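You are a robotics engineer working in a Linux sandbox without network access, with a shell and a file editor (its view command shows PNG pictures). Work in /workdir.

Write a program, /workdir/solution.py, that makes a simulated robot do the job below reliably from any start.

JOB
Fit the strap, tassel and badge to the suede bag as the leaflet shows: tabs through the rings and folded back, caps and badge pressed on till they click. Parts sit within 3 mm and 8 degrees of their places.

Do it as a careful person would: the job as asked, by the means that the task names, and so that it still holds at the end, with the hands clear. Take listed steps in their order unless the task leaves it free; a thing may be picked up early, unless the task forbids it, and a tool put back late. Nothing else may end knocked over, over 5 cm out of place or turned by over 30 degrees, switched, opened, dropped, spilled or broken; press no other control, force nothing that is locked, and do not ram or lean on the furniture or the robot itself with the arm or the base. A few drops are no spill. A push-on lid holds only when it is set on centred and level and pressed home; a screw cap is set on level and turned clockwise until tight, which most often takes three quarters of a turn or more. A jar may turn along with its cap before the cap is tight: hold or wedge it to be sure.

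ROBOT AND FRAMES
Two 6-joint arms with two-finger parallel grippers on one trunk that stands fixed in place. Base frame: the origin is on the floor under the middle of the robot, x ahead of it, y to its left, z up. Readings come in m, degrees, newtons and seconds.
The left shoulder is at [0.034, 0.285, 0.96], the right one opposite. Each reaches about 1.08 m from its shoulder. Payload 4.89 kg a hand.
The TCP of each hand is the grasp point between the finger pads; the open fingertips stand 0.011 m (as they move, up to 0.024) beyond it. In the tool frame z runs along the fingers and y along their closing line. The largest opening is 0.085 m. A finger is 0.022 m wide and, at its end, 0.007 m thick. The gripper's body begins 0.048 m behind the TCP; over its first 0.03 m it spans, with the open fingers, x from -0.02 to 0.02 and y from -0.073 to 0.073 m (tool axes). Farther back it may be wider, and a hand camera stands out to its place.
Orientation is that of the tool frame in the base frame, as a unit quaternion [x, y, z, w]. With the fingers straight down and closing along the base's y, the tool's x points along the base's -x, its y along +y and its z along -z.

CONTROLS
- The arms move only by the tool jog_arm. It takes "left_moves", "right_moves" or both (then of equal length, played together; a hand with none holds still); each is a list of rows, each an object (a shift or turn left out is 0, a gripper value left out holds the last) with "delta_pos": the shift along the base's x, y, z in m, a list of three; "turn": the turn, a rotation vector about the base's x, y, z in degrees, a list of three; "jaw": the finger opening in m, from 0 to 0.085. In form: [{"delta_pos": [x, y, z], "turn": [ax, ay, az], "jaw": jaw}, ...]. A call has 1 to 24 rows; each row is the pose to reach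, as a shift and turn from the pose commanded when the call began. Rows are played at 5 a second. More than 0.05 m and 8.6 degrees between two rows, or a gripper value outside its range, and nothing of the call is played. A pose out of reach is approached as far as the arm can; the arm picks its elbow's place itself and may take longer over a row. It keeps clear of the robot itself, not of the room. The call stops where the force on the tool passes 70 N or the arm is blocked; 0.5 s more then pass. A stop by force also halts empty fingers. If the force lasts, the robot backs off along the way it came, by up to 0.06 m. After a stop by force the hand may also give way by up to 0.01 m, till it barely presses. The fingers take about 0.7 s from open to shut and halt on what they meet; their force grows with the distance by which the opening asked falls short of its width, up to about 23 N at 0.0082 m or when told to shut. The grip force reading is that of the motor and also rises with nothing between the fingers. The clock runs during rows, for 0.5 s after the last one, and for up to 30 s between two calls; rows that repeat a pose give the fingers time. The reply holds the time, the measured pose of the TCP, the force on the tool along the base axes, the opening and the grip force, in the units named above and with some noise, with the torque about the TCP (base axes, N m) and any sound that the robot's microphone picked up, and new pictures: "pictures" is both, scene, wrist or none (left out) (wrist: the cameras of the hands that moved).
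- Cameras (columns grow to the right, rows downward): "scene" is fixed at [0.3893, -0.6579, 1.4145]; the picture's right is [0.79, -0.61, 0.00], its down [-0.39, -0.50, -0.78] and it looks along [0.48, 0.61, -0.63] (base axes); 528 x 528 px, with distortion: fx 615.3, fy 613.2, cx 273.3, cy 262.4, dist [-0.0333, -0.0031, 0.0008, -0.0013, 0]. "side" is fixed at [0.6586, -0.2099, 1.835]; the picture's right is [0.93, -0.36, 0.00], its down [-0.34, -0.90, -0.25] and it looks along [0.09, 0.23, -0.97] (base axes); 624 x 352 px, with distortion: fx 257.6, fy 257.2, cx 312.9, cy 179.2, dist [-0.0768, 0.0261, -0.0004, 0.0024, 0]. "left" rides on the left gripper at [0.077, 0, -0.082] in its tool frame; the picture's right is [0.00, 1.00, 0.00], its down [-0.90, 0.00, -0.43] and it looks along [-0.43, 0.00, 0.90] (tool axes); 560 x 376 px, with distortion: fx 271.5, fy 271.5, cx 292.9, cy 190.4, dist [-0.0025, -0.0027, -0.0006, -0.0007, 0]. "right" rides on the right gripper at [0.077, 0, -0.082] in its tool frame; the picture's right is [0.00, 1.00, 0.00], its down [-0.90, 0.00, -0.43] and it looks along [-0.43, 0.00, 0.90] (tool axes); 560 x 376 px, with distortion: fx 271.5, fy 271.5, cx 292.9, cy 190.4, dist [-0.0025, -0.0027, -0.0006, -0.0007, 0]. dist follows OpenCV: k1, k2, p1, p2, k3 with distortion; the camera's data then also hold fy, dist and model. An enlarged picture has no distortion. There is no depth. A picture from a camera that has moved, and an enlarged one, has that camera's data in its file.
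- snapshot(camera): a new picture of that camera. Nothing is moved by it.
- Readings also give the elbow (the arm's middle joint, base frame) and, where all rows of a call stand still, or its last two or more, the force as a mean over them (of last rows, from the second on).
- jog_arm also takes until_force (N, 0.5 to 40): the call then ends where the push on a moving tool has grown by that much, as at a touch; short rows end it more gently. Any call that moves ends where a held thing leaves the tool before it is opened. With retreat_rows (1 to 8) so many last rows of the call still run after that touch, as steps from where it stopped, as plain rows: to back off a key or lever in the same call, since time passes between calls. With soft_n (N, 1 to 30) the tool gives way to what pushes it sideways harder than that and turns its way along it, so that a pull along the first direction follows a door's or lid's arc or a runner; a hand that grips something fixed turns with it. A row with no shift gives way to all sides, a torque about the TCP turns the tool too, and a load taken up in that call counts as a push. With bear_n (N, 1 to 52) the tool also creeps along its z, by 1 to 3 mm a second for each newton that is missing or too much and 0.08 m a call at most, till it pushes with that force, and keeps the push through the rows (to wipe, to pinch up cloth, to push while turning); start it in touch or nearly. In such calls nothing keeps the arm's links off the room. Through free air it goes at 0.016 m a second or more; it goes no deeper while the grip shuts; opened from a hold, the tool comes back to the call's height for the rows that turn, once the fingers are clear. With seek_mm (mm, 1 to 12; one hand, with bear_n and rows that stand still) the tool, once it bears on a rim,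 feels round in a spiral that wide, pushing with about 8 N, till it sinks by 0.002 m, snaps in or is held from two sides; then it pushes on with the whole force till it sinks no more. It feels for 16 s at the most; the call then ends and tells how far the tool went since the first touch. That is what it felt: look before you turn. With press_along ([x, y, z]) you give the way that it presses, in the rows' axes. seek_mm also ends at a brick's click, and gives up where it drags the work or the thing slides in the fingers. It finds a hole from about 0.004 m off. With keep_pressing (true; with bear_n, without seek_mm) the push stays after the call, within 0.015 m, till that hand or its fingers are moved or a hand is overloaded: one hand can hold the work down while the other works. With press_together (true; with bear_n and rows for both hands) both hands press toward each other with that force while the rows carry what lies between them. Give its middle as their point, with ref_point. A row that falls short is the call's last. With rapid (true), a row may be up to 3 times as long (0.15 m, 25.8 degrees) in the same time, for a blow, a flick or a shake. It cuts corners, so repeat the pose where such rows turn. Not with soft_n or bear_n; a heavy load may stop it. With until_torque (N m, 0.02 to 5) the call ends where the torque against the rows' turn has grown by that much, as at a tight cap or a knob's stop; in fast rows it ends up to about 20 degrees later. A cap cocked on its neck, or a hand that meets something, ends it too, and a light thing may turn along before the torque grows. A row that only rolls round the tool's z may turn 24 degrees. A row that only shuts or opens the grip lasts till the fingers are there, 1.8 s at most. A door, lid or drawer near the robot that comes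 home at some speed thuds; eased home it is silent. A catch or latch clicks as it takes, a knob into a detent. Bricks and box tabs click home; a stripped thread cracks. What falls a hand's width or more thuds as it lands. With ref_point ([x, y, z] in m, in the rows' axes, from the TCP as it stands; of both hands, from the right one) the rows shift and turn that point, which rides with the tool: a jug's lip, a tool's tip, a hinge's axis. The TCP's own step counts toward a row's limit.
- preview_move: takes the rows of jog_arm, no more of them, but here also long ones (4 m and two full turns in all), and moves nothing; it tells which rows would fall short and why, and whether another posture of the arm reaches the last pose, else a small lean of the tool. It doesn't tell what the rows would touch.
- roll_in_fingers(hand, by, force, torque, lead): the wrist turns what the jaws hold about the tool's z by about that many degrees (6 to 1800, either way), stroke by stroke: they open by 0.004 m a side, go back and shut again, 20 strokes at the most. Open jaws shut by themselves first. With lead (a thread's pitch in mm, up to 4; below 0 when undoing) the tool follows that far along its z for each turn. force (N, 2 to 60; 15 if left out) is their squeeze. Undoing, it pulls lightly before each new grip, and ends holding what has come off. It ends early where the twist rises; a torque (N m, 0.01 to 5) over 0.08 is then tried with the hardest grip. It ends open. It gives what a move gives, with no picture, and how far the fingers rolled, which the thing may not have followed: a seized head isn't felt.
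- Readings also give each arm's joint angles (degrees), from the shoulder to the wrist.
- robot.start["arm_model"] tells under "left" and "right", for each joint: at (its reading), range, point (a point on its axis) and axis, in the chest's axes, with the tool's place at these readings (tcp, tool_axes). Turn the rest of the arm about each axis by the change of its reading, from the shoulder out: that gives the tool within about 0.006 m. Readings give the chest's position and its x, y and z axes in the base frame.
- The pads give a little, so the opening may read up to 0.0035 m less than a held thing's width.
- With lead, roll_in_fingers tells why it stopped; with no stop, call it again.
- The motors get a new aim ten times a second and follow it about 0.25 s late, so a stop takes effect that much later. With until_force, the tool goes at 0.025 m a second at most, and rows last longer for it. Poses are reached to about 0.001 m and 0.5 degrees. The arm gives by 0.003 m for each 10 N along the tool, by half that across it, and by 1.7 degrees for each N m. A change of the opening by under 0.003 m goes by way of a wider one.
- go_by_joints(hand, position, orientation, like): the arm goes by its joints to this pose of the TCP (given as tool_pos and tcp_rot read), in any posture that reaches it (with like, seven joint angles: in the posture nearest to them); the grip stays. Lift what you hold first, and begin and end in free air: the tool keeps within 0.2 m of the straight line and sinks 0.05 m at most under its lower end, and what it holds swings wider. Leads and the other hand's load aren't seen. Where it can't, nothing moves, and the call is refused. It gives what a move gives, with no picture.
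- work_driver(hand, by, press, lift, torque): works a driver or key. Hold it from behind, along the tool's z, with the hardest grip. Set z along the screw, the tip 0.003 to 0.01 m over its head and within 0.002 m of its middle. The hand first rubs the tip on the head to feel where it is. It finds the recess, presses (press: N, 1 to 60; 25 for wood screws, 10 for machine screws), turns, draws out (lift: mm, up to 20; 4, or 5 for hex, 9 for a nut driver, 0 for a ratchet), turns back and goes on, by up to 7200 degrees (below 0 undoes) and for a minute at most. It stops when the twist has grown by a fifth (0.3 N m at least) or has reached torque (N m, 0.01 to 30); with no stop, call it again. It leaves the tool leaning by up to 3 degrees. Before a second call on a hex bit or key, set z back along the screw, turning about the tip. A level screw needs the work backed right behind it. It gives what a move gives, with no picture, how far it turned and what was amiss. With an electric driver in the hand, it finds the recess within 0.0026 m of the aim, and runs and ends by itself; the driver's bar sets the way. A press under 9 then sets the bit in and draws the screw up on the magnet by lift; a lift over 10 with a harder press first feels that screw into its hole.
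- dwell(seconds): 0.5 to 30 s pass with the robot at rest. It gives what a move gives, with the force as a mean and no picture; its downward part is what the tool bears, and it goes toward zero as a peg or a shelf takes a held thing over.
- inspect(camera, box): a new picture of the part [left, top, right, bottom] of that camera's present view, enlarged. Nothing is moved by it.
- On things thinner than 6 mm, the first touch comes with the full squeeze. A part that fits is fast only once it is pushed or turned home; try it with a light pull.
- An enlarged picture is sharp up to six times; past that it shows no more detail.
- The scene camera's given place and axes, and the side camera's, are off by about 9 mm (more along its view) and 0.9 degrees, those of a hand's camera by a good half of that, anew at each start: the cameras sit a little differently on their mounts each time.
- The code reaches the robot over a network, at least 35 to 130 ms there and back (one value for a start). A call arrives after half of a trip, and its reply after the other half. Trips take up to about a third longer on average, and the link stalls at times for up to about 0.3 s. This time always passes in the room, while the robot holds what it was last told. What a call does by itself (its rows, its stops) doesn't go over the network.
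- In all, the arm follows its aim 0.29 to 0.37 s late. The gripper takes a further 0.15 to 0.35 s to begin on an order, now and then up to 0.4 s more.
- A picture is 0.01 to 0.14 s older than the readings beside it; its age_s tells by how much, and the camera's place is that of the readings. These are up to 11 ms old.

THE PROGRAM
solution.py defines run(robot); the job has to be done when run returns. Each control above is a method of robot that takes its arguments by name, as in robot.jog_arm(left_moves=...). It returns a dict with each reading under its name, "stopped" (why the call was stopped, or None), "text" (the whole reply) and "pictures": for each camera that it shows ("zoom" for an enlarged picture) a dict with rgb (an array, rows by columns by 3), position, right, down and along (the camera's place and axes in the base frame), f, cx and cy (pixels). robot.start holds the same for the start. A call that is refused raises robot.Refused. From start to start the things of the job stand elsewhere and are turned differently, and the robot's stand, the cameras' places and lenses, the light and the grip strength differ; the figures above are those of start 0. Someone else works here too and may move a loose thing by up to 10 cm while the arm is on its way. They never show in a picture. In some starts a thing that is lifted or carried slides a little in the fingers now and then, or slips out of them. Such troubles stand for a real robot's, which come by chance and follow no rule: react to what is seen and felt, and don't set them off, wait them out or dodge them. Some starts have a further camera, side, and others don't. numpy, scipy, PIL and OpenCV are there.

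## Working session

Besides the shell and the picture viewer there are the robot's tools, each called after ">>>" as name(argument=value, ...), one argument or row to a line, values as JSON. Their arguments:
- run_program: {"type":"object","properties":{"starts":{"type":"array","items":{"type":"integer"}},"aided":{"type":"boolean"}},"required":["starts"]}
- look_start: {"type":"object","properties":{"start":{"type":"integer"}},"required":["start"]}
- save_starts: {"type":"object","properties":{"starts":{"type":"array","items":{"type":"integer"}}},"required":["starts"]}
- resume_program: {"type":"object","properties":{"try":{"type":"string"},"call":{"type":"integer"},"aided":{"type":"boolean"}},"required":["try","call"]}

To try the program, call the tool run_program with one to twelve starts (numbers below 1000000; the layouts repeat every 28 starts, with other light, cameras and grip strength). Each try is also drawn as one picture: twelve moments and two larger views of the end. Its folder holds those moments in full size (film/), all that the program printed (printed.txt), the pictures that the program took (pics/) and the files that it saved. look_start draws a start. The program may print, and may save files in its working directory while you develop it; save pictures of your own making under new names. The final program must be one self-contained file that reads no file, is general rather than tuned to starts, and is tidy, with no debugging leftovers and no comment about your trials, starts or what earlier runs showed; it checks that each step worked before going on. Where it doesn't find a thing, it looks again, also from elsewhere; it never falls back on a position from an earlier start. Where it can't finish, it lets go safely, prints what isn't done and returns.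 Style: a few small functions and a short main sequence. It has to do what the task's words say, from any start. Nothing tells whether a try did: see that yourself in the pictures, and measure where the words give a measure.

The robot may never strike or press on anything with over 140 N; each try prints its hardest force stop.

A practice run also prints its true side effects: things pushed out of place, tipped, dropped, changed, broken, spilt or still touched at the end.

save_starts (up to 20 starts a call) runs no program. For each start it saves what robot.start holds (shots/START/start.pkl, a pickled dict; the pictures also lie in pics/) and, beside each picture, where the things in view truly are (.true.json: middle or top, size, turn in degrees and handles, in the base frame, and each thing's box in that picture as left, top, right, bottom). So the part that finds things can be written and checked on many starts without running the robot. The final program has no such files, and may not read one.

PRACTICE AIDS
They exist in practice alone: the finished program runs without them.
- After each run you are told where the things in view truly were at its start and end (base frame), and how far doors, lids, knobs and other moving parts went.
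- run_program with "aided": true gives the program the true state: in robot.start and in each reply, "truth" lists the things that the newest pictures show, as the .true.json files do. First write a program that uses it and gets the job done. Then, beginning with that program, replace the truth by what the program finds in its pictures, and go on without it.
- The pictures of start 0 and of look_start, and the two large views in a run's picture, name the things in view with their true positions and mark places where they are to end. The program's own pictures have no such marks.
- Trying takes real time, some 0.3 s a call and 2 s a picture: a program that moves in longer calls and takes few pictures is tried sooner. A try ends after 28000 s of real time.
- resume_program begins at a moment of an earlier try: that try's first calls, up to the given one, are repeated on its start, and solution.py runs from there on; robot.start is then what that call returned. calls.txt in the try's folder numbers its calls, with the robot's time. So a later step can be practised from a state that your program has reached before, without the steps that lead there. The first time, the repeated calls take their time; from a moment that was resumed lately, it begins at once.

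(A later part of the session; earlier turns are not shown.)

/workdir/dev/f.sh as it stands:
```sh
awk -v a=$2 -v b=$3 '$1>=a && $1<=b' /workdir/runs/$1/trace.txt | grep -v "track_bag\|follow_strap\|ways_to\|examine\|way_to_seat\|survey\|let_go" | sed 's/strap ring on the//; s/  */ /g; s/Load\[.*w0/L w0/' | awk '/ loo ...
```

>>> run_program(
  starts=[85,86,87,89,90,93,96,97,43,44,45,46],
  aided=true,
)

```text
start 85: the program ran to its end; ended at 715 s after 461 calls; force stops 0; side effects: none; picture: runs/027_start85/film.png
truly, at the start (base frame, m): tan suede bag middle [0.767, 0.021, 0.775], turned -81.0 degrees; red tassel middle [0.626, -0.216, 0.751], turned 21.0 degrees; strap ring middle [0.677, 0.345, 0.745], turned -179.0 degrees; strap ring middle [0.763, 0.272, 0.745], turned -153.0 degrees; rivet cap middle [0.698, -0.246, 0.754], turned -86.0 degrees; rivet cap middle [0.907, -0.324, 0.745], turned 97.0 degrees; rivet cap middle [0.891, -0.215, 0.747], turned 163.0 degrees; rivet cap middle [0.725, -0.418, 0.754], turned -171.0 degrees; rivet cap middle [0.814, -0.251, 0.754], turned -20.0 degrees; brass badge middle [0.78, -0.37, 0.761], turned -90.0 degrees; left leather tab middle [0.824, 0.12, 0.831], turned to -0.0 degrees (shut 90.0, open 0.0); looped shoulder strap middle [0.761, 0.226, 0.757], its own corners [[0.665, 0.329, 0.745], [0.781, 0.264, 0.746], [0.76, 0.253, 0.746], [0.689, 0.329, 0.745]], 75% lying open; middle leather tab middle [0.791, 0.024, 0.821], turned to 0.0 degrees (shut 90.0, open 0.0); rivet board middle [0.768, -0.32, 0.749], turned -90.0 degrees; right leather tab middle [0.85, -0.058, 0.831], turned to -0.0 degrees (shut 90.0, open 0.0)
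truly, at the end (base frame, m): tan suede bag middle [0.725, -0.007, 0.775], turned 0.0 degrees; red tassel middle [0.725, -0.019, 0.803], turned -179.0 degrees; strap ring middle [0.634, 0.09, 0.801], turned 0.0 degrees; strap ring middle [0.816, 0.09, 0.801], turned -4.0 degrees; rivet cap middle [0.815, 0.043, 0.81], turned -55.0 degrees; rivet cap middle [0.815, 0.021, 0.81], turned 31.0 degrees; rivet cap middle [0.725, 0.041, 0.81], turned 159.0 degrees; rivet cap middle [0.635, 0.019, 0.81], turned -110.0 degrees; rivet cap middle [0.635, 0.041, 0.81], turned 18.0 degrees; brass badge middle [0.8, -0.048, 0.8], turned 1.0 degrees; looped shoulder strap middle [0.73, 0.221, 0.769], its own corners [[0.646, 0.106, 0.8], [0.805, 0.107, 0.8], [0.829, 0.105, 0.8], [0.622, 0.106, 0.8]], 96% lying open
truly, parts that move: left leather tab turns from 90 (shut) to 0 (open) degrees: -0 at the start, -0 to 90 on the way, 90 at the end; middle leather tab turns from 90 (shut) to 0 (open) degrees: 0 at the start, -0.6 to 90 on the way, 90 at the end; right leather tab turns from 90 (shut) to 0 (open) degrees: -0 at the start, -0 to 90 on the way, 89.7 at the end
[461 t715] Strap, tassel and badge are fitted.
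[461 t715] real 653 pics 135

start 86: the program ran to its end; ended at 758 s after 463 calls; force stops 0; side effects: none; picture: runs/027_start86/film.png
truly, at the start (base frame, m): tan suede bag middle [0.747, -0.043, 0.775], turned -100.0 degrees; red tassel middle [0.668, -0.437, 0.756], turned 49.0 degrees; strap ring middle [0.698, 0.322, 0.745], turned 19.0 degrees; strap ring middle [0.793, 0.219, 0.745], turned -5.0 degrees; rivet cap middle [0.733, -0.246, 0.745], turned -85.0 degrees; rivet cap middle [0.797, -0.361, 0.754], turned 49.0 degrees; rivet cap middle [0.826, -0.246, 0.745], turned 40.0 degrees; rivet cap middle [0.783, -0.456, 0.754], turned 107.0 degrees; rivet cap middle [0.778, -0.51, 0.754], turned 15.0 degrees; brass badge middle [0.739, -0.459, 0.761], turned -106.0 degrees; middle leather tab middle [0.771, -0.047, 0.821], turned to -0.0 degrees (shut 90.0, open 0.0); left leather tab middle [0.832, 0.034, 0.831], turned to 0.0 degrees (shut 90.0, open 0.0); rivet board middle [0.742, -0.407, 0.749], turned -106.0 degrees; right leather tab middle [0.802, -0.143, 0.831], turned to 0.0 degrees (shut 90.0, open 0.0)
truly, at the end (base frame, m): tan suede bag middle [0.747, -0.036, 0.775], turned 0.0 degrees; red tassel middle [0.747, -0.047, 0.803], turned 179.0 degrees; strap ring middle [0.657, 0.062, 0.801], turned 2.0 degrees; strap ring middle [0.838, 0.06, 0.801], turned -2.0 degrees; rivet cap middle [0.657, 0.014, 0.81], turned -55.0 degrees; rivet cap middle [0.657, -0.008, 0.81], turned -25.0 degrees; rivet cap middle [0.837, -0.009, 0.81], turned 66.0 degrees; rivet cap middle [0.747, 0.012, 0.81], turned -103.0 degrees; rivet cap middle [0.837, 0.013, 0.81], turned 51.0 degrees; brass badge middle [0.822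, -0.078, 0.8], turned -1.0 degrees
truly, parts that move: middle leather tab turns from 90 (shut) to 0 (open) degrees: -0 at the start, -0.3 to 90 on the way, 90 at the end; left leather tab turns from 90 (shut) to 0 (open) degrees: 0 at the start, 0 to 90 on the way, 90 at the end; right leather tab turns from 90 (shut) to 0 (open) degrees: 0 at the start, 0 to 90 on the way, 90 at the end
[319 t530] hang the tassel: the tassel slipped out of the fingers
[345 t571] hang the tassel: the right hand did not get through: stopped in row 15 (right hand): the force on the tool changed by as much as was asked; the commanded pose now lies on the row's line, as far along as the tool got
[346 t573] hang the tassel: the tassel slipped out of the fingers
[463 t758] Strap, tassel and badge are fitted.
[463 t758] real 625 pics 144

start 87: the program ran to its end; ended at 817 s after 481 calls; force stops 0; side effects: none; picture: runs/027_start87/film.png
truly, at the start (base frame, m): tan suede bag middle [0.796, 0.072, 0.775], turned -180.0 degrees; red tassel middle [0.678, -0.214, 0.756], turned -65.0 degrees; strap ring middle [0.618, 0.411, 0.745], turned -66.0 degrees; strap ring middle [0.593, 0.198, 0.745], turned -4.0 degrees; rivet cap middle [0.917, -0.115, 0.745], turned 73.0 degrees; rivet cap middle [0.843, -0.383, 0.745], turned -112.0 degrees; rivet cap middle [0.889, -0.154, 0.747], turned 94.0 degrees; rivet cap middle [0.892, -0.393, 0.745], turned -174.0 degrees; rivet cap middle [0.858, -0.245, 0.754], turned 8.0 degrees; brass badge middle [0.773, -0.264, 0.761], turned -77.0 degrees; right leather tab middle [0.707, 0.001, 0.831], turned to 0.0 degrees (shut 90.0, open 0.0); looped shoulder strap middle [0.681, 0.373, 0.751], its own corners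 [[0.637, 0.406, 0.745], [0.582, 0.215, 0.745], [0.606, 0.213, 0.746], [0.627, 0.428, 0.745]], 81% lying open; middle leather tab middle [0.796, 0.047, 0.821], turned to -0.0 degrees (shut 90.0, open 0.0); rivet board middle [0.75, -0.218, 0.749], turned -77.0 degrees
truly, at the end (base frame, m): tan suede bag middle [0.763, 0.07, 0.775], turned -10.0 degrees; red tassel middle [0.761, 0.059, 0.803], turned 170.0 degrees; strap ring middle [0.69, 0.182, 0.801], turned -10.0 degrees; strap ring middle [0.869, 0.15, 0.801], turned -13.0 degrees; rivet cap middle [0.86, 0.104, 0.81], turned 95.0 degrees; rivet cap middle [0.856, 0.082, 0.81], turned -52.0 degrees; rivet cap middle [0.679, 0.113, 0.81], turned 96.0 degrees; rivet cap middle [0.683, 0.135, 0.81], turned -121.0 degrees; rivet cap middle [0.771, 0.118, 0.81], turned 22.0 degrees; brass badge middle [0.83, 0.017, 0.8], turned -10.0 degrees; left leather tab middle [0.682, 0.128, 0.803], turned to 90.0 degrees (shut 90.0, open 0.0)
truly, parts that move: right leather tab turns from 90 (shut) to 0 (open) degrees: 0 at the start, 0 to 90 on the way, 89.9 at the end; middle leather tab turns from 90 (shut) to 0 (open) degrees: -0 at the start, -0.1 to 90 on the way, 90 at the end; left leather tab turns from 90 (shut) to 0 (open) degrees: 0 at the start, 0 to 90 on the way, 90 at the end
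[481 t816] Strap, tassel and badge are fitted.
[481 t816] real 724 pics 146

start 89: the program ran to its end; ended at 669 s after 433 calls; force stops 0; side effects: none; picture: runs/027_start89/film.png
truly, at the start (base frame, m): tan suede bag middle [0.859, 0.032, 0.775], turned -16.0 degrees; red tassel middle [0.976, -0.292, 0.747], turned 63.0 degrees; strap ring middle [0.629, 0.322, 0.745], turned -33.0 degrees; strap ring middle [0.682, 0.238, 0.745], turned -67.0 degrees; rivet cap middle [0.836, -0.398, 0.754], turned -47.0 degrees; rivet cap middle [0.608, -0.167, 0.745], turned -147.0 degrees; rivet cap middle [0.741, -0.436, 0.745], turned 59.0 degrees; rivet cap middle [0.741, -0.174, 0.747], turned 179.0 degrees; rivet cap middle [0.801, -0.351, 0.754], turned -5.0 degrees; brass badge middle [0.758, -0.357, 0.761], turned -95.0 degrees; rivet board middle [0.751, -0.306, 0.749], turned -95.0 degrees; left leather tab middle [0.791, 0.124, 0.831], turned to 0.0 degrees (shut 90.0, open 0.0); middle leather tab middle [0.866, 0.055, 0.821], turned to -0.0 degrees (shut 90.0, open 0.0)
truly, at the end (base frame, m): tan suede bag middle [0.728, 0.082, 0.775], turned 1.0 degrees; red tassel middle [0.728, 0.071, 0.803], turned -179.0 degrees; strap ring middle [0.638, 0.177, 0.801], turned 4.0 degrees; strap ring middle [0.818, 0.18, 0.801], turned -3.0 degrees; rivet cap middle [0.638, 0.109, 0.81], turned -34.0 degrees; rivet cap middle [0.818, 0.133, 0.81], turned -132.0 degrees; rivet cap middle [0.638, 0.131, 0.81], turned 112.0 degrees; rivet cap middle [0.728, 0.131, 0.81], turned -152.0 degrees; rivet cap middle [0.818, 0.111, 0.81], turned -114.0 degrees; brass badge middle [0.804, 0.041, 0.8], turned 0.0 degrees; looped shoulder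 strap middle [0.728, 0.308, 0.768], its own corners [[0.648, 0.194, 0.8], [0.807, 0.197, 0.8], [0.831, 0.195, 0.8], [0.625, 0.192, 0.8]], 99% lying open; left leather tab middle [0.638, 0.124, 0.803], turned to 89.9 degrees (shut 90.0, open 0.0)
truly, parts that move: left leather tab turns from 90 (shut) to 0 (open) degrees: 0 at the start, 0 to 90 on the way, 89.9 at the end; middle leather tab turns from 90 (shut) to 0 (open) degrees: -0 at the start, -0.7 to 90 on the way, 90 at the end; right leather tab turns from 90 (shut) to 0 (open) degrees: 0 at the start, 0 to 90 on the way, 89.9 at the end
[187 t311] press on cap 2 of the right-hand tab: the cap is no longer where it was
[363 t561] press on the cap of the middle tab: the cap slipped out of the fingers
[433 t669] Strap, tassel and badge are fitted.
[433 t669] real 559 pics 136

start 90: the program ran to its end; ended at 731 s after 481 calls; force stops 0; side effects: none; picture: runs/027_start90/film.png
truly, at the start (base frame, m): tan suede bag middle [0.866, -0.186, 0.775], turned -64.0 degrees; red tassel middle [0.724, -0.584, 0.756], turned 59.0 degrees; strap ring middle [0.83, 0.244, 0.745], turned -102.0 degrees; strap ring middle [0.713, 0.077, 0.745], turned 74.0 degrees; rivet cap middle [0.745, -0.467, 0.754], turned 71.0 degrees; rivet cap middle [0.807, -0.44, 0.754], turned -160.0 degrees; rivet cap middle [0.856, -0.383, 0.747], turned -166.0 degrees; rivet cap middle [0.924, -0.55, 0.745], turned 152.0 degrees; rivet cap middle [0.597, -0.319, 0.745], turned -115.0 degrees; brass badge middle [0.811, -0.581, 0.761], turned -77.0 degrees; looped shoulder strap middle [0.745, 0.192, 0.757], its own corners [[0.843, 0.229, 0.745], [0.695, 0.07, 0.745], [0.701, 0.093, 0.745],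 [0.848, 0.253, 0.745]], 99% lying open; left leather tab middle [0.889, -0.074, 0.831], turned to 0.0 degrees (shut 90.0, open 0.0); middle leather tab middle [0.888, -0.175, 0.821], turned to -0.0 degrees (shut 90.0, open 0.0); rivet board middle [0.788, -0.535, 0.749], turned -77.0 degrees
truly, at the end (base frame, m): tan suede bag middle [0.73, -0.099, 0.775], turned 1.0 degrees; red tassel middle [0.731, -0.11, 0.803], turned -179.0 degrees; strap ring middle [0.64, -0.004, 0.801], turned 3.0 degrees; strap ring middle [0.82, -0.001, 0.801], turned -2.0 degrees; rivet cap middle [0.819, -0.048, 0.81], turned 104.0 degrees; rivet cap middle [0.64, -0.072, 0.81], turned -98.0 degrees; rivet cap middle [0.82, -0.07, 0.81], turned -58.0 degrees; rivet cap middle [0.729, -0.05, 0.81], turned -171.0 degrees; rivet cap middle [0.639, -0.05, 0.81], turned -86.0 degrees; brass badge middle [0.805, -0.139, 0.8], turned 1.0 degrees
truly, parts that move: left leather tab turns from 90 (shut) to 0 (open) degrees: 0 at the start, 0 to 90 on the way, 89.9 at the end; middle leather tab turns from 90 (shut) to 0 (open) degrees: -0 at the start, -0.1 to 90 on the way, 90 at the end; right leather tab turns from 90 (shut) to 0 (open) degrees: 0 at the start, 0 to 90 on the way, 89.9 at the end
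[231 t401] press on cap 1 of the left-hand tab: the cap is no longer where it was
[348 t578] press on the cap of the middle tab: the fingers cannot get at the cap
[423 t637] press on the cap of the middle tab: no loose cap is to be seen
[481 t731] Strap, tassel and badge are fitted.
[481 t731] real 632 pics 201

start 93: the program ran to its end; ended at 727 s after 427 calls; force stops 0; side effects: none; picture: runs/027_start93/film.png
truly, at the start (base frame, m): tan suede bag middle [0.858, -0.072, 0.775], turned -151.0 degrees; red tassel middle [0.723, -0.536, 0.756], turned -112.0 degrees; strap ring middle [0.649, 0.312, 0.746], turned -73.0 degrees; strap ring middle [0.676, 0.252, 0.745], turned 84.0 degrees; rivet cap middle [0.683, -0.422, 0.754], turned -62.0 degrees; rivet cap middle [0.852, -0.368, 0.754], turned -175.0 degrees; rivet cap middle [0.967, -0.335, 0.745], turned 140.0 degrees; rivet cap middle [0.694, -0.303, 0.745], turned 96.0 degrees; rivet cap middle [0.822, -0.299, 0.745], turned -156.0 degrees; brass badge middle [0.825, -0.489, 0.761], turned -81.0 degrees; right leather tab middle [0.813, -0.177, 0.831], turned to 0.0 degrees (shut 90.0, open 0.0); rivet board middle [0.805, -0.441, 0.749], turned -81.0 degrees; looped shoulder strap middle [0.594, 0.273, 0.657], its own corners [[0.637, 0.296, 0.746], [0.659, 0.241, 0.745], [0.661, 0.265, 0.746], [0.63, 0.318, 0.746]], 55% lying open; middle leather tab middle [0.87, -0.093, 0.821], turned to -0.0 degrees (shut 90.0, open 0.0)
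truly, at the end (base frame, m): tan suede bag middle [0.761, 0.034, 0.775], turned -2.0 degrees; red tassel middle [0.723, -0.536, 0.756], turned -112.0 degrees; strap ring middle [0.666, 0.167, 0.77], turned 0.0 degrees; strap ring middle [0.856, 0.124, 0.801], turned -3.0 degrees; rivet cap middle [0.683, -0.422, 0.754], turned -62.0 degrees; rivet cap middle [0.852, -0.368, 0.754], turned -175.0 degrees; rivet cap middle [0.967, -0.335, 0.745], turned 140.0 degrees; rivet cap middle [0.694, -0.303, 0.745], turned 96.0 degrees; rivet cap middle [0.822, -0.299, 0.745], turned -156.0 degrees; brass badge middle [0.825, -0.489, 0.761], turned -81.0 degrees
truly, parts that move: right leather tab turns from 90 (shut) to 0 (open) degrees: 0 at the start, 0 to 52 on the way, 52 at the end; middle leather tab turns from 90 (shut) to 0 (open) degrees: -0 at the start, -0.6 to 3.1 on the way, 0.5 at the end; left leather tab turns from 90 (shut) to 0 (open) degrees: 0 at the start, -22.2 to 90 on the way, 90 at the end
[50 t73] lay out the bag: the bag has been moved
[173 t272] hang the strap: the strap ring is not on its tab
[241 t382] hang the strap: no loose strap ring is to be seen
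[286 t462] hang the strap: the strap is too tangled to follow
[316 t522] hang the strap: the left hand did not get through: stopped in row 3 (left hand): the force on the tool changed by as much as was asked; the commanded pose now lies on the row's line, as far along as the tool got
[382 t656] fold the right-hand tab: the fingers cannot get at the strap ring
[389 t667] fold the right-hand tab: the fingers cannot get at the strap ring
[396 t678] fold the right-hand tab: the fingers cannot get at the strap ring
[403 t689] fold the right-hand tab: the fingers cannot get at the strap ring
[410 t699] fold the right-hand tab: the fingers cannot get at the strap ring
[417 t710] fold the right-hand tab: the fingers cannot get at the strap ring
[424 t721] fold the right-hand tab: the fingers cannot get at the strap ring
[427 t727] Not done: fold the right-hand tab; fold the left-hand tab; a
[427 t727] real 712 pics 174

start 96: the program ran to its end; ended at 852 s after 504 calls; force stops 0; side effects: none; picture: runs/027_start96/film.png
truly, at the start (base frame, m): tan suede bag middle [0.838, -0.017, 0.775], turned 106.0 degrees; red tassel middle [0.865, -0.316, 0.753], turned -89.0 degrees; strap ring middle [0.787, 0.46, 0.745], turned -117.0 degrees; strap ring middle [0.695, 0.254, 0.745], turned -101.0 degrees; rivet cap middle [0.747, -0.209, 0.747], turned -158.0 degrees; rivet cap middle [0.78, -0.409, 0.754], turned 143.0 degrees; rivet cap middle [0.641, -0.318, 0.754], turned -14.0 degrees; rivet cap middle [0.695, -0.289, 0.754], turned 33.0 degrees; rivet cap middle [0.814, -0.434, 0.745], turned -97.0 degrees; brass badge middle [0.733, -0.367, 0.761], turned -88.0 degrees; rivet board middle [0.72, -0.317, 0.749], turned -88.0 degrees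; right leather tab middle [0.745, 0.051, 0.831], turned to 0.0 degrees (shut 90.0, open 0.0); left leather tab middle [0.794, -0.123, 0.831], turned to 0.0 degrees (shut 90.0, open 0.0); middle leather tab middle [0.814, -0.023, 0.821], turned to -0.0 degrees (shut 90.0, open 0.0)
truly, at the end (base frame, m): tan suede bag middle [0.722, 0.082, 0.775], turned -9.0 degrees; red tassel middle [0.72, 0.07, 0.803], turned 171.0 degrees; strap ring middle [0.648, 0.192, 0.801], turned -10.0 degrees; strap ring middle [0.828, 0.162, 0.801], turned -11.0 degrees; rivet cap middle [0.73, 0.129, 0.81], turned -10.0 degrees; rivet cap middle [0.641, 0.145, 0.81], turned -169.0 degrees; rivet cap middle [0.819, 0.116, 0.81], turned 21.0 degrees; rivet cap middle [0.815, 0.094, 0.81], turned 94.0 degrees; rivet cap middle [0.638, 0.123, 0.81], turned 88.0 degrees; brass badge middle [0.789, 0.028, 0.8], turned -9.0 degrees; left leather tab middle [0.64, 0.138, 0.803], turned to 90.0 degrees (shut 90.0, open 0.0); looped shoulder strap middle [0.76, 0.307, 0.77], its own corners [[0.662, 0.206, 0.8], [0.819, 0.18, 0.8], [0.842, 0.175, 0.8], [0.639, 0.21, 0.8]], 99% lying open; rivet board middle [0.72, -0.317, 0.749], turned -88.0 degrees
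truly, parts that move: right leather tab turns from 90 (shut) to 0 (open) degrees: 0 at the start, 0 to 90 on the way, 89.9 at the end; left leather tab turns from 90 (shut) to 0 (open) degrees: 0 at the start, 0 to 90 on the way, 90 at the end; middle leather tab turns from 90 (shut) to 0 (open) degrees: -0 at the start, -14.9 to 90 on the way, 90 at the end
[115 t202] hang the strap: the fingers cannot get at the strap ring
[427 t726] press on the badge: the badge slipped out of the fingers
[504 t852] Strap, tassel and badge are fitted.
[504 t852] real 707 pics 164

start 97: the program ran to its end; ended at 748 s after 444 calls; force stops 0; side effects: none; picture: runs/027_start97/film.png
truly, at the start (base frame, m): tan suede bag middle [0.779, -0.132, 0.775], turned -5.0 degrees; red tassel middle [0.613, -0.495, 0.747], turned -143.0 degrees; strap ring middle [0.744, 0.265, 0.745], turned -111.0 degrees; strap ring middle [0.63, 0.175, 0.756], turned 17.0 degrees; rivet cap middle [0.915, -0.53, 0.745], turned -114.0 degrees; rivet cap middle [0.77, -0.665, 0.745], turned -9.0 degrees; rivet cap middle [0.843, -0.385, 0.745], turned 152.0 degrees; rivet cap middle [0.631, -0.57, 0.745], turned -67.0 degrees; rivet cap middle [0.749, -0.453, 0.754], turned -9.0 degrees; brass badge middle [0.78, -0.57, 0.761], turned -90.0 degrees; left leather tab middle [0.695, -0.054, 0.831], turned to 0.0 degrees (shut 90.0, open 0.0); middle leather tab middle [0.781, -0.107, 0.821], turned to -0.0 degrees (shut 90.0, open 0.0); rivet board middle [0.768, -0.52, 0.749], turned -90.0 degrees; looped shoulder strap middle [0.78, 0.147, 0.749], its own corners [[0.755, 0.248, 0.745], [0.625, 0.158, 0.766], [0.631, 0.16, 0.743], [0.764, 0.27, 0.745]], 91% lying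 open; right leather tab middle [0.875, -0.069, 0.831], turned to 0.0 degrees (shut 90.0, open 0.0)
truly, at the end (base frame, m): tan suede bag middle [0.734, -0.098, 0.775], turned 1.0 degrees; red tassel middle [0.733, -0.11, 0.803], turned -179.0 degrees; strap ring middle [0.642, -0.002, 0.801], turned 0.0 degrees; strap ring middle [0.823, 0.0, 0.801], turned -2.0 degrees; rivet cap middle [0.643, -0.072, 0.81], turned -23.0 degrees; rivet cap middle [0.823, -0.069, 0.81], turned -37.0 degrees; rivet cap middle [0.823, -0.047, 0.81], turned -148.0 degrees; rivet cap middle [0.733, -0.049, 0.81], turned -168.0 degrees; rivet cap middle [0.643, -0.05, 0.81], turned 68.0 degrees; brass badge middle [0.809, -0.138, 0.8], turned 1.0 degrees
truly, parts that move: left leather tab turns from 90 (shut) to 0 (open) degrees: 0 at the start, 0 to 90 on the way, 90 at the end; middle leather tab turns from 90 (shut) to 0 (open) degrees: -0 at the start, -0.2 to 90 on the way, 90 at the end; right leather tab turns from 90 (shut) to 0 (open) degrees: 0 at the start, 0 to 90 on the way, 89.9 at the end
[166 t318] fold the left-hand tab: the fingers cannot get at the strap ring
[173 t330] fold the left-hand tab: the fingers cannot get at the strap ring
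[180 t341] fold the left-hand tab: the fingers cannot get at the strap ring
[444 t748] Strap, tassel and badge are fitted.
[444 t748] real 639 pics 142

start 43: the program ran to its end; ended at 622 s after 378 calls; force stops 0; side effects: none; picture: runs/027_start43/film.png
truly, at the start (base frame, m): tan suede bag middle [0.74, -0.094, 0.775], turned -83.0 degrees; red tassel middle [0.904, -0.328, 0.753], turned -60.0 degrees; strap ring middle [0.668, 0.412, 0.745], turned -148.0 degrees; strap ring middle [0.731, 0.267, 0.745], turned -76.0 degrees; rivet cap middle [0.92, -0.223, 0.745], turned -159.0 degrees; rivet cap middle [0.753, -0.556, 0.745], turned -76.0 degrees; rivet cap middle [0.656, -0.442, 0.754], turned -58.0 degrees; rivet cap middle [0.87, -0.488, 0.754], turned -171.0 degrees; rivet cap middle [0.781, -0.386, 0.763], turned -92.0 degrees; brass badge middle [0.774, -0.47, 0.761], turned -92.0 degrees; left leather tab middle [0.798, 0.004, 0.831], turned to 0.0 degrees (shut 90.0, open 0.0); middle leather tab middle [0.764, -0.091, 0.821], turned to -0.0 degrees (shut 90.0, open 0.0); rivet board middle [0.763, -0.42, 0.749], turned -92.0 degrees; right leather tab middle [0.821, -0.175, 0.831], turned to 0.0 degrees (shut 90.0, open 0.0); looped shoulder strap middle [0.805, 0.331, 0.75], its own corners [[0.666, 0.392, 0.745], [0.744, 0.283, 0.746], [0.75, 0.259, 0.746], [0.687, 0.404, 0.745]], 84% lying open
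truly, at the end (base frame, m): tan suede bag middle [0.739, -0.083, 0.775], turned -1.0 degrees; red tassel middle [0.738, -0.095, 0.803], turned 179.0 degrees; strap ring middle [0.651, 0.015, 0.801], turned 2.0 degrees; strap ring middle [0.831, 0.014, 0.801], turned -4.0 degrees; rivet cap middle [0.649, -0.054, 0.81], turned -87.0 degrees; rivet cap middle [0.829, -0.056, 0.81], turned 46.0 degrees; rivet cap middle [0.829, -0.034, 0.81], turned -6.0 degrees; rivet cap middle [0.739, -0.034, 0.81], turned -104.0 degrees; rivet cap middle [0.649, -0.032, 0.81], turned -43.0 degrees; brass badge middle [0.813, -0.125, 0.8], turned -1.0 degrees
truly, parts that move: left leather tab turns from 90 (shut) to 0 (open) degrees: 0 at the start, 0 to 90 on the way, 90 at the end; middle leather tab turns from 90 (shut) to 0 (open) degrees: -0 at the start, -1.1 to 90 on the way, 90 at the end; right leather tab turns from 90 (shut) to 0 (open) degrees: 0 at the start, 0 to 90 on the way, 90 at the end
[209 t361] press on cap 2 of the right-hand tab: the cap is no longer where it was
[378 t622] Strap, tassel and badge are fitted.
[378 t622] real 542 pics 121

start 44: the program ran to its end; ended at 671 s after 379 calls; force stops 0; side effects: none; picture: runs/027_start44/film.png
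truly, at the start (base frame, m): tan suede bag middle [0.809, 0.029, 0.775], turned 1.0 degrees; red tassel middle [0.644, -0.297, 0.756], turned 100.0 degrees; strap ring middle [0.686, 0.354, 0.745], turned 169.0 degrees; strap ring middle [0.699, 0.261, 0.745], turned -100.0 degrees; rivet cap middle [0.913, -0.323, 0.745], turned 134.0 degrees; rivet cap middle [0.849, -0.181, 0.745], turned -68.0 degrees; rivet cap middle [0.677, -0.48, 0.745], turned -105.0 degrees; rivet cap middle [0.666, -0.405, 0.754], turned 28.0 degrees; rivet cap middle [0.593, -0.158, 0.745], turned 146.0 degrees; brass badge middle [0.74, -0.419, 0.761], turned -88.0 degrees; rivet board middle [0.726, -0.369, 0.749], turned -88.0 degrees; left leather tab middle [0.718, 0.097, 0.831], turned to 0.0 degrees (shut 90.0, open 0.0); middle leather tab middle [0.809, 0.053, 0.821], turned to -0.0 degrees (shut 90.0, open 0.0); looped shoulder strap middle [0.755, 0.256, 0.752], its own corners [[0.671, 0.34, 0.745], [0.716, 0.27, 0.746], [0.712, 0.247, 0.746], [0.695, 0.336, 0.745]], 77% lying open; right leather tab middle [0.898, 0.101, 0.831], turned to 0.0 degrees (shut 90.0, open 0.0)
truly, at the end (base frame, m): tan suede bag middle [0.778, 0.012, 0.775], turned 1.0 degrees; red tassel middle [0.778, 0.0, 0.803], turned -179.0 degrees; strap ring middle [0.687, 0.108, 0.801], turned 1.0 degrees; strap ring middle [0.868, 0.109, 0.801], turned -1.0 degrees; rivet cap middle [0.868, 0.062, 0.81], turned 163.0 degrees; rivet cap middle [0.688, 0.06, 0.81], turned -21.0 degrees; rivet cap middle [0.778, 0.06, 0.81], turned -62.0 degrees; rivet cap middle [0.868, 0.04, 0.81], turned 73.0 degrees; rivet cap middle [0.688, 0.038, 0.81], turned -174.0 degrees; brass badge middle [0.854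, -0.029, 0.8], turned 1.0 degrees; rivet board middle [0.726, -0.369, 0.749], turned -88.0 degrees
truly, parts that move: left leather tab turns from 90 (shut) to 0 (open) degrees: 0 at the start, 0 to 90 on the way, 90 at the end; middle leather tab turns from 90 (shut) to 0 (open) degrees: -0 at the start, -0.7 to 90 on the way, 90 at the end; right leather tab turns from 90 (shut) to 0 (open) degrees: 0 at the start, 0 to 90 on the way, 89.9 at the end
[379 t671] Strap, tassel and badge are fitted.
[379 t671] real 601 pics 124

start 45: the program ran to its end; ended at 777 s after 475 calls; force stops 0; side effects: none; picture: runs/027_start45/film.png
truly, at the start (base frame, m): tan suede bag middle [0.815, 0.099, 0.775], turned 117.0 degrees; red tassel middle [0.671, -0.222, 0.751], turned -1.0 degrees; strap ring middle [0.754, 0.502, 0.745], turned -156.0 degrees; strap ring middle [0.727, 0.384, 0.745], turned 146.0 degrees; rivet cap middle [0.701, -0.34, 0.747], turned -169.0 degrees; rivet cap middle [0.986, -0.118, 0.745], turned -61.0 degrees; rivet cap middle [0.795, -0.123, 0.754], turned -36.0 degrees; rivet cap middle [0.792, -0.342, 0.747], turned 173.0 degrees; rivet cap middle [0.901, -0.34, 0.745], turned 78.0 degrees; brass badge middle [0.81, -0.264, 0.761], turned -93.0 degrees; right leather tab middle [0.711, 0.147, 0.831], turned to 0.0 degrees (shut 90.0, open 0.0); rivet board middle [0.801, -0.213, 0.749], turned -93.0 degrees; left leather tab middle [0.794, -0.014, 0.831], turned to 0.0 degrees (shut 90.0, open 0.0); middle leather tab middle [0.793, 0.087, 0.821], turned to -0.0 degrees (shut 90.0, open 0.0); looped shoulder strap middle [0.745, 0.324, 0.75], its own corners [[0.75, 0.483, 0.745], [0.728, 0.364, 0.745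], [0.708, 0.377, 0.745], [0.772, 0.492, 0.745]], 89% lying open
truly, at the end (base frame, m): tan suede bag middle [0.766, 0.03, 0.775], turned 0.0 degrees; red tassel middle [0.766, 0.018, 0.803], turned 179.0 degrees; strap ring middle [0.676, 0.127, 0.801], turned 0.0 degrees; strap ring middle [0.856, 0.128, 0.801], turned -4.0 degrees; rivet cap middle [0.767, 0.078, 0.81], turned -118.0 degrees; rivet cap middle [0.857, 0.079, 0.81], turned -39.0 degrees; rivet cap middle [0.857, 0.057, 0.81], turned -82.0 degrees; rivet cap middle [0.677, 0.058, 0.81], turned -126.0 degrees; rivet cap middle [0.677, 0.08, 0.81], turned 119.0 degrees; brass badge middle [0.841, -0.012, 0.8], turned -1.0 degrees; looped shoulder strap middle [0.769, 0.258, 0.769], its own corners [[0.688, 0.143, 0.8], [0.846, 0.145, 0.8], [0.87, 0.143, 0.8], [0.664, 0.143, 0.8]], 94% lying open
truly, parts that move: right leather tab turns from 90 (shut) to 0 (open) degrees: 0 at the start, 0 to 90 on the way, 90 at the end; left leather tab turns from 90 (shut) to 0 (open) degrees: 0 at the start, 0 to 90 on the way, 90 at the end; middle leather tab turns from 90 (shut) to 0 (open) degrees: -0 at the start, -0.4 to 90 on the way, 90 at the end
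[475 t777] Strap, tassel and badge are fitted.
[475 t777] real 655 pics 138

start 46: the program ran to its end; ended at 337 s after 178 calls; force stops 0; side effects: none; picture: runs/027_start46/film.png
truly, at the start (base frame, m): tan suede bag middle [0.765, 0.051, 0.775], turned 168.0 degrees; red tassel middle [0.709, -0.37, 0.756], turned 5.0 degrees; strap ring middle [0.815, 0.498, 0.745], turned -93.0 degrees; strap ring middle [0.696, 0.353, 0.745], turned -37.0 degrees; rivet cap middle [0.936, -0.205, 0.745], turned 85.0 degrees; rivet cap middle [0.74, -0.452, 0.745], turned 164.0 degrees; rivet cap middle [0.606, -0.289, 0.745], turned -142.0 degrees; rivet cap middle [0.831, -0.475, 0.745], turned -12.0 degrees; rivet cap middle [0.599, -0.167, 0.745], turned -84.0 degrees; brass badge middle [0.796, -0.327, 0.761], turned -76.0 degrees; middle leather tab middle [0.76, 0.027, 0.821], turned to -0.0 degrees (shut 90.0, open 0.0); right leather tab middle [0.662, 0.0, 0.831], turned to 0.0 degrees (shut 90.0, open 0.0); rivet board middle [0.772, -0.282, 0.749], turned -76.0 degrees; left leather tab middle [0.838, -0.037, 0.831], turned to 0.0 degrees (shut 90.0, open 0.0); looped shoulder strap middle [0.86, 0.447, 0.75], its own corners [[0.83, 0.485, 0.745], [0.696, 0.373, 0.745], [0.715, 0.359, 0.746], [0.831, 0.509, 0.745]], 84% lying open
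truly, at the end (base frame, m): tan suede bag middle [0.742, 0.056, 0.775], turned -2.0 degrees; red tassel middle [0.709, -0.37, 0.756], turned 5.0 degrees; strap ring middle [0.656, 0.156, 0.8], turned 0.0 degrees; strap ring middle [0.838, 0.147, 0.8], turned -3.0 degrees; rivet cap middle [0.936, -0.205, 0.745], turned 85.0 degrees; rivet cap middle [0.74, -0.452, 0.745], turned 164.0 degrees; rivet cap middle [0.606, -0.289, 0.745], turned -142.0 degrees; rivet cap middle [0.831, -0.475, 0.745], turned -12.0 degrees; rivet cap middle [0.599, -0.167, 0.745], turned -84.0 degrees; brass badge middle [0.796, -0.327, 0.761], turned -76.0 degrees; left leather tab middle [0.654, 0.109, 0.821], turned to 48.5 degrees (shut 90.0, open 0.0); looped shoulder strap middle [0.752, 0.281, 0.765], its own corners [[0.668, 0.172, 0.797], [0.827, 0.163, 0.797], [0.851, 0.162, 0.797], [0.644, 0.172, 0.797]], 99% lying open
truly, parts that move: middle leather tab turns from 90 (shut) to 0 (open) degrees: -0 at the start, -0.2 to 2.5 on the way, 0.2 at the end; right leather tab turns from 90 (shut) to 0 (open) degrees: 0 at the start, 0 to 50.1 on the way, 50 at the end; left leather tab turns from 90 (shut) to 0 (open) degrees: 0 at the start, 0 to 49.4 on the way, 48.5 at the end
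[133 t263] fold the right-hand tab: the fingers cannot get at the strap ring
[140 t274] fold the right-hand tab: the fingers cannot get at the strap ring
[147 t285] fold the right-hand tab: the fingers cannot get at the strap ring
[154 t297] fold the right-hand tab: the fingers cannot get at the strap ring
[161 t308] fold the right-hand tab: the fingers cannot get at the strap ring
[168 t319] fold the right-hand tab: the fingers cannot get at the strap ring
[175 t330] fold the right-hand tab: the fingers cannot get at the strap ring
[178 t337] Not done: fold the right-hand tab; fold the left-hand tab; a
[178 t337] real 360 pics 77
```

```bash
cd /workdir/dev; sh f.sh 027_start46 112 141 190; echo; sh f.sh 027_start97 160 190 190
```

```text
p51 p52 p53 117 t212 read_strap left-hand tab (28, '(13.5 295.8 -40.3)') TRUE L
117 t212 > spread_strap left-hand tab
120 t227 . l (766.4 345.4 767.7) F [-0.1, -0.1, 0.2] w 0.0016
p54 125 t238 search 0.50 (739.7 53.0 796.0)y-2.9t0
125 t238 measure_fold 50.000 TRUE right lea 50.0; middle le 0.2; left leat 48.5
125 t238 search 0.37 (837.3 146.3 801.0)y-3.2t18
125 t238 seat_error (2.8 -3.1 0.0)y-0.4t18 TRUE ring (-88.8 98.6 4.0)y3t11; ring (93.5 98.8 4.0)y-0t14; right lea 50.0; middle le 0.2; left leat 48.5
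p55 p56 p57 131 t248 read_strap right-hand tab (-29, '(-3.0 313.5 -40.8)') TRUE R
131 t248 ===== fold the right-hand tab
131 t248 > fold right-hand tab
p58 133 t263 search 0.49 (739.7 52.9 796.0)y-2.8t0
133 t263 measure_fold 50.000 TRUE right lea 50.0; middle le 0.2; left leat 48.5
133 t263 search 0.38 (837.2 146.4 801.0)y-3.2t18
133 t263 seat_error (2.7 -3.1 0.0)y-0.4t18 TRUE ring (-88.7 98.9 4.0)y3t11; ring (93.5 98.8 4.0)y-0t14; right lea 50.0; middle le 0.2; left leat 48.5
133 t263 > nudge right-hand tab (2.7 -3.1 0.0)y-0.4t18
133 t263 !! fold the right-hand tab: the fingers cannot get at the strap ring
p59 p60 138 t269 > fold right-hand tab
p61 140 t274 search 0.49 (739.7 53.0 796.0)y-2.8t0
140 t274 measure_fold 50.000 TRUE right lea 50.0; middle le 0.2; left leat 48.5
140 t274 search 0.36 (837.2 146.4 801.0)y-3.2t18
140 t274 seat_error (2.9 -3.1 0.0)y-0.4t18 TRUE ring (-88.6 98.8 4.0)y3t11; ring (93.6 98.7 4.0)y-0t14; right lea 50.0; middle le 0.2; left leat 48.5
140 t274 > nudge right-hand tab (2.9 -3.1 0.0)y-0.4t18
140 t274 !! fold the right-hand tab: the fingers cannot get at the strap ring

p64 161 t307 search 0.48 (734.0 -102.0 796.0)y0.7t0
161 t307 measure_fold 52.000 TRUE right lea 51.8; middle le -0.1; left leat 49.9
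161 t307 search 0.43 (823.8 -0.5 801.0)y-0.5t18
161 t307 seat_error (1.1 -0.9 -0.0)y-1.2t18 TRUE ring (-87.8 98.0 4.0)y0t14; ring (91.3 100.9 4.0)y-2t11; right lea 51.8; middle le -0.1; left leat 49.9
163 t315 . l (822.9 -58.3 828.5) F [-1.5, 0.9, 7.6] w 0.0089 heard: click
164 t316 press_tab 90
164 t316 ===== fold the left-hand tab
164 t316 > fold left-hand tab
p65 166 t318 search 0.48 (734.0 -102.4 796.0)y0.7t0
166 t318 measure_fold 50.000 TRUE left leat 49.9; middle le -0.1; right lea 90.0
166 t318 search 0.39 (645.5 -5.1 801.0)y1.6t18
166 t318 seat_error (2.7 -2.9 -0.0)y0.9t18 TRUE ring (-87.8 98.4 4.0)y0t14; ring (91.2 101.3 5.0)y-3t3; left leat 49.9; middle le -0.1; right lea 90.0
166 t318 > nudge left-hand tab (2.7 -2.9 -0.0)y0.9t18
166 t318 !! fold the left-hand tab: the fingers cannot get at the strap ring
p66 p67 171 t325 > fold left-hand tab
p68 173 t330 search 0.46 (733.7 -102.5 796.0)y0.4t0
173 t330 measure_fold 51.000 TRUE left leat 49.9; middle le -0.1; right lea 90.0
173 t330 search 0.40 (645.4 -5.2 801.0)y1.5t18
173 t330 seat_error (2.4 -3.2 0.0)y1.1t18 TRUE ring (-88.0 98.1 4.0)y1t14; ring (91.1 101.9 5.0)y-2t3; left leat 49.9; middle le -0.1; right lea 90.0
173 t330 > nudge left-hand tab (2.4 -3.2 0.0)y1.1t18
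173 t330 !! fold the left-hand tab: the fingers cannot get at the strap ring
p69 p70 178 t337 > fold left-hand tab
p71 180 t341 search 0.47 (733.6 -102.5 796.0)y0.5t0
180 t341 measure_fold 51.000 TRUE left leat 49.9; middle le -0.1; right lea 90.0
180 t341 search 0.39 (645.2 -5.2 801.0)y1.7t18
180 t341 seat_error (2.5 -3.1 0.0)y1.2t18 TRUE ring (-87.7 98.3 4.0)y0t14; ring (91.4 101.7 5.0)y-3t3; left leat 49.9; middle le -0.1; right lea 90.0
180 t341 > nudge left-hand tab (2.5 -3.1 0.0)y1.2t18
180 t341 !! fold the left-hand tab: the fingers cannot get at the strap ring
p72 p73 185 t348 > fold left-hand tab
p74 187 t352 search 0.46 (734.0 -102.3 796.0)y0.7t0
187 t352 measure_fold 50.000 TRUE left leat 49.9; middle le -0.1; right lea 90.0
187 t352 search 0.37 (645.4 -5.0 801.0)y1.6t18
187 t352 seat_error (2.6 -2.7 0.0)y0.9t18 TRUE ring (-87.8 98.4 4.0)y0t14; ring (91.3 101.2 5.0)y-3t3; left leat 49.9; middle le -0.1; right lea 90.0
189 t360 . l (643.7 -60.9 828.6) F [1.2, -1.0, 1.4] w 0.0095 heard: click stopped in row 23 (left hand): F
190 t362 press_tab 90
190 t362 ===== align the strap rings
```

```bash
cd /workdir/dev && sh f.sh 027_start93 60 245 175 | grep -v "search\|way_to"
```

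```text
p38 60 t80 fit_lying 0.116 (929.2 -114.6 747.0)y-236.9t86 TRUE d(-107.2 -184.4 -2.0)y-156.0t0
p39 61 t80 fit_lying 0.124 (623.5 52.7 747.0)y-2.1t86 TRUE d(70.5 -355.7 -2.0)y96.0t0
p40 62 t80 fit_lying 0.144 (929.1 96.2 747.0)y-181.7t86 TRUE d(-107.1 -395.2 -2.0)y-156.0t0
p41 63 t80 fit_lying 0.064 (932.5 78.2 747.0)y-167.4t86 TRUE d(-110.5 -377.2 -2.0)y-156.0t0
p42 64 t80 fit_lying 0.049 (929.9 58.3 747.0)y-135.1t86 TRUE d(-107.9 -357.3 -2.0)y-156.0t0
p43 p44 p45 67 t80 fit_lying 0.151 (930.2 93.2 747.0)y52.8t86 TRUE d(-108.2 -392.2 -2.0)y-156.0t0
p46 68 t80 fit_lying 0.133 (929.2 93.6 747.0)y52.4t86 TRUE d(-107.2 -392.6 -2.0)y-156.0t0
p47 69 t80 fit_lying 0.119 (614.4 31.6 747.0)y1.2t86 TRUE d(79.6 -334.6 -2.0)y96.0t0
p48 70 t80 fit_lying 0.041 (912.9 103.5 747.0)y-81.0t86 TRUE d(-90.9 -402.5 -2.0)y-156.0t0
p49 71 t80 fit_lying 0.055 (935.0 16.1 747.0)y55.2t86 TRUE d(-113.0 -315.1 -2.0)y-156.0t0
p50 72 t80 fit_lying 0.055 (930.5 9.8 745.0)y-218.3t180 TRUE d(-108.5 -308.8 -0.0)y-156.0t0
p51 p52 p53 75 t80 > lead_bag n=10
79 t96 . l (778.4 15.5 833.8) F [0.3, 2.9, 1.1] w 0.0027
80 t99 . l (772.6 48.3 835.6) F [0.2, -1.2, -14.9] w 0.0027
82 t102 lead_bag goal (771.3 19.5 796.0)y0.0t0
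p55 p56 85 t105 ===== hang the strap
p57 p58 88 t108 fit_lying 0.537 (650.0 312.4 745.0)y-254.0t180 TRUE d(-1.0 -0.4 1.0)y-73.0t180
p59 89 t108 fit_lying 0.536 (675.8 252.2 745.0)y83.9t0 TRUE d(0.2 -0.2 0.0)y84.0t0
p60 91 t113 fit_lying 0.632 (676.0 251.7 745.0)y83.8t0 TRUE d(-0.0 0.3 -0.0)y84.0t0
p61 p62 p63 97 t125 read_strap right-hand tab (159, '(-204.4 227.9 -240.3)') TRUE R
97 t125 > take left (676.0 251.7 745.0)y83.8t0 L w0.024]
104 t144 . l (660.8 253.3 764.4) F [0.3, 0.7, 0.6] w 0.0241
104 t144 > thread right-hand tab left (90.0 101.2 5.0)y0.0t0
107 t149 measure_fold 0.000 TRUE right lea 0.0; middle le -0.1; left leat 0.1
107 t149 check_grip TRUE d(0.5 -0.2 0.2)y0.0t0
118 t170 measure_fold 50.000 TRUE right lea 49.9; middle le -0.1; left leat 0.1
118 t170 seat_error (10.5 -7.3 0.0)y-33.8t10 TRUE ring (100.9 93.4 5.0)y-35t9; right lea 49.9; middle le -0.1; left leat 0.1
p67 p68 121 t174 fit_lying 0.528 (657.3 360.9 745.0)y-150.3t180 TRUE d(-0.3 0.1 1.0)y31.0t180
p69 123 t178 fit_lying 0.467 (656.7 360.7 745.0)y-149.8t180 TRUE d(0.3 0.3 1.0)y31.0t180
p70 125 t182 fit_lying 0.502 (656.2 360.5 746.9)y-149.9t177 TRUE d(0.8 0.5 -0.9)y31.0t180
p71 p72 p73 131 t192 read_strap left-hand tab (101, '(81.6 245.4 -37.8)') TRUE L
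131 t192 > take left (656.2 360.5 746.9)y-149.9t177 L w0.024]
140 t214 . l (664.4 348.3 766.0) F [-0.1, -0.5, 0.2] w 0.024
140 t214 > roll_over left-hand tab
141 t219 > hand_over left right L w0.004]
148 t230 . r (715.4 228.7 975.7) F [-0.9, -1.6, -0.7] w 0.0041
151 t238 > hand_over right left L w0.024]
157 t245 . l (769.6 263.2 967.8) F [-0.4, 0.1, 0.0] w 0.0238
160 t248 check_grip TRUE d(-0.2 0.6 -2.5)y-49.0t25
160 t248 faces [0.5314 0.244 ]
160 t248 roll_over 23.856687956514293
160 t248 > thread left-hand tab left (-90.0 101.2 5.0)y0.0t0
164 t258 measure_fold 0.000 TRUE left leat 0.2; middle le -0.1; right lea 50.3
164 t258 check_grip TRUE d(-0.3 1.0 -2.2)y-1.0t2
168 t267 . l (682.8 124.9 836.0) F [0.7, -0.2, 0.5] w 0.0238 stopped in row 7 (left hand): F
169 t268 . l (682.9 124.9 836.0) F [0.5, -0.3, -0.3] w 0.0238 stopped in row 2 (left hand): F
173 t272 measure_fold 41.000 TRUE left leat 40.9; middle le -0.1; right lea 50.4
173 t272 !! hang the strap: the strap ring is not on its tab
p82 p83 p84 p85 181 t282 fit_lying 0.389 (928.4 170.5 753.0)y41.0t135 TRUE d(-57.4 -54.5 48.0)y-15.0t12
p86 183 t286 fit_lying 0.137 (913.2 169.0 755.3)y-5.5t67 TRUE d(-42.2 -53.0 45.7)y-15.0t12
p87 185 t289 fit_lying 0.100 (909.4 165.4 753.2)y-188.3t67 TRUE d(-38.4 -49.4 47.8)y-15.0t12
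p88 p89 188 t294 fit_lying 0.315 (913.8 138.6 753.0)y16.1t135 TRUE d(-42.8 -22.6 48.0)y-15.0t12
p90 189 t294 fit_lying 0.232 (680.3 143.9 757.3)y-0.3t103 TRUE d(2.7 -35.9 47.7)y4.0t27
p91 190 t294 fit_lying 0.233 (817.6 307.2 756.0)y-109.0t90 TRUE d(53.4 -191.2 45.0)y-15.0t12
p92 192 t300 fit_lying 0.257 (898.5 137.0 753.8)y-3.4t113 TRUE d(-27.5 -21.0 47.2)y-15.0t12
p93 194 t304 fit_lying 0.170 (897.4 144.6 756.4)y-15.4t87 TRUE d(-26.4 -28.6 44.6)y-15.0t12
p94 p95 197 t308 fit_lying 0.289 (902.1 175.7 756.0)y3.7t90 TRUE d(-31.1 -59.7 45.0)y-15.0t12
p96 198 t308 fit_lying 0.253 (682.4 215.7 755.9)y-200.1t93 TRUE d(0.6 -107.7 49.1)y4.0t27
p97 199 t308 fit_lying 0.308 (683.2 113.6 809.0)y8.7t135 TRUE d(-0.2 -5.6 -4.0)y4.0t27
p98 201 t314 fit_lying 0.265 (894.5 158.1 747.0)y-7.6t159 TRUE d(-23.5 -42.1 54.0)y-15.0t12
p99 203 t318 fit_lying 0.137 (901.5 183.8 751.2)y-8.6t86 TRUE d(-30.5 -67.8 49.8)y-15.0t12
p100 p101 206 t323 fit_lying 0.333 (670.0 195.5 756.0)y-13.3t90 TRUE d(13.0 -87.5 49.0)y4.0t27
p102 207 t323 fit_lying 0.228 (903.4 156.1 755.1)y20.7t59 TRUE d(-32.4 -40.1 45.9)y-15.0t12
p103 209 t328 fit_lying 0.252 (674.7 218.7 754.7)y-181.2t108 TRUE d(8.3 -110.7 50.3)y4.0t27
p104 211 t332 fit_lying 0.204 (671.3 203.2 754.8)y-12.1t108 TRUE d(11.7 -95.2 50.2)y4.0t27
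p105 p106 214 t336 fit_lying 0.481 (799.1 311.1 755.9)y-101.2t86 TRUE d(71.9 -195.1 45.1)y-15.0t12
p107 216 t340 fit_lying 0.272 (807.4 309.0 756.0)y-108.5t90 TRUE d(63.6 -193.0 45.0)y-15.0t12
p108 218 t343 fit_lying 0.178 (826.8 307.8 753.7)y80.6t65 TRUE d(44.2 -191.8 47.3)y-15.0t12
220 t346 measure_fold 51.000 TRUE right lea 50.4; middle le -0.1; left leat 40.9
220 t346 seat_error (6.4 -5.0 0.0)y-14.2t10 TRUE ring (-90.6 86.8 9.0)y4t27; ring (97.3 96.1 5.0)y-15t12; right lea 50.4; middle le -0.1; left leat 40.9
220 t346 > take left (870.1 116.1 801.0)y-14.6t10 L w0.024]
227 t355 . l (873.7 130.3 820.5) F [0.5, -0.2, -0.3] w 0.0239
227 t355 > shake_out left
229 t364 > thread right-hand tab left (90.0 101.2 5.0)y0.0t0
232 t368 measure_fold 1.000 TRUE right lea 1.2; middle le -0.1; left leat -21.9
232 t368 check_grip TRUE d(0.0 -0.2 -0.8)y-1.0t3
241 t382 measure_fold 49.000 TRUE right lea 48.4; middle le -0.1; left leat -22.0
241 t382 seat_error (-0.7 -0.7 0.0)y-1.6t18 TRUE ring (89.3 101.4 4.0)y-3t11; right lea 48.4; middle le -0.1; left leat -22.0
241 t382 !! hang the strap: no loose strap ring is to be seen
```

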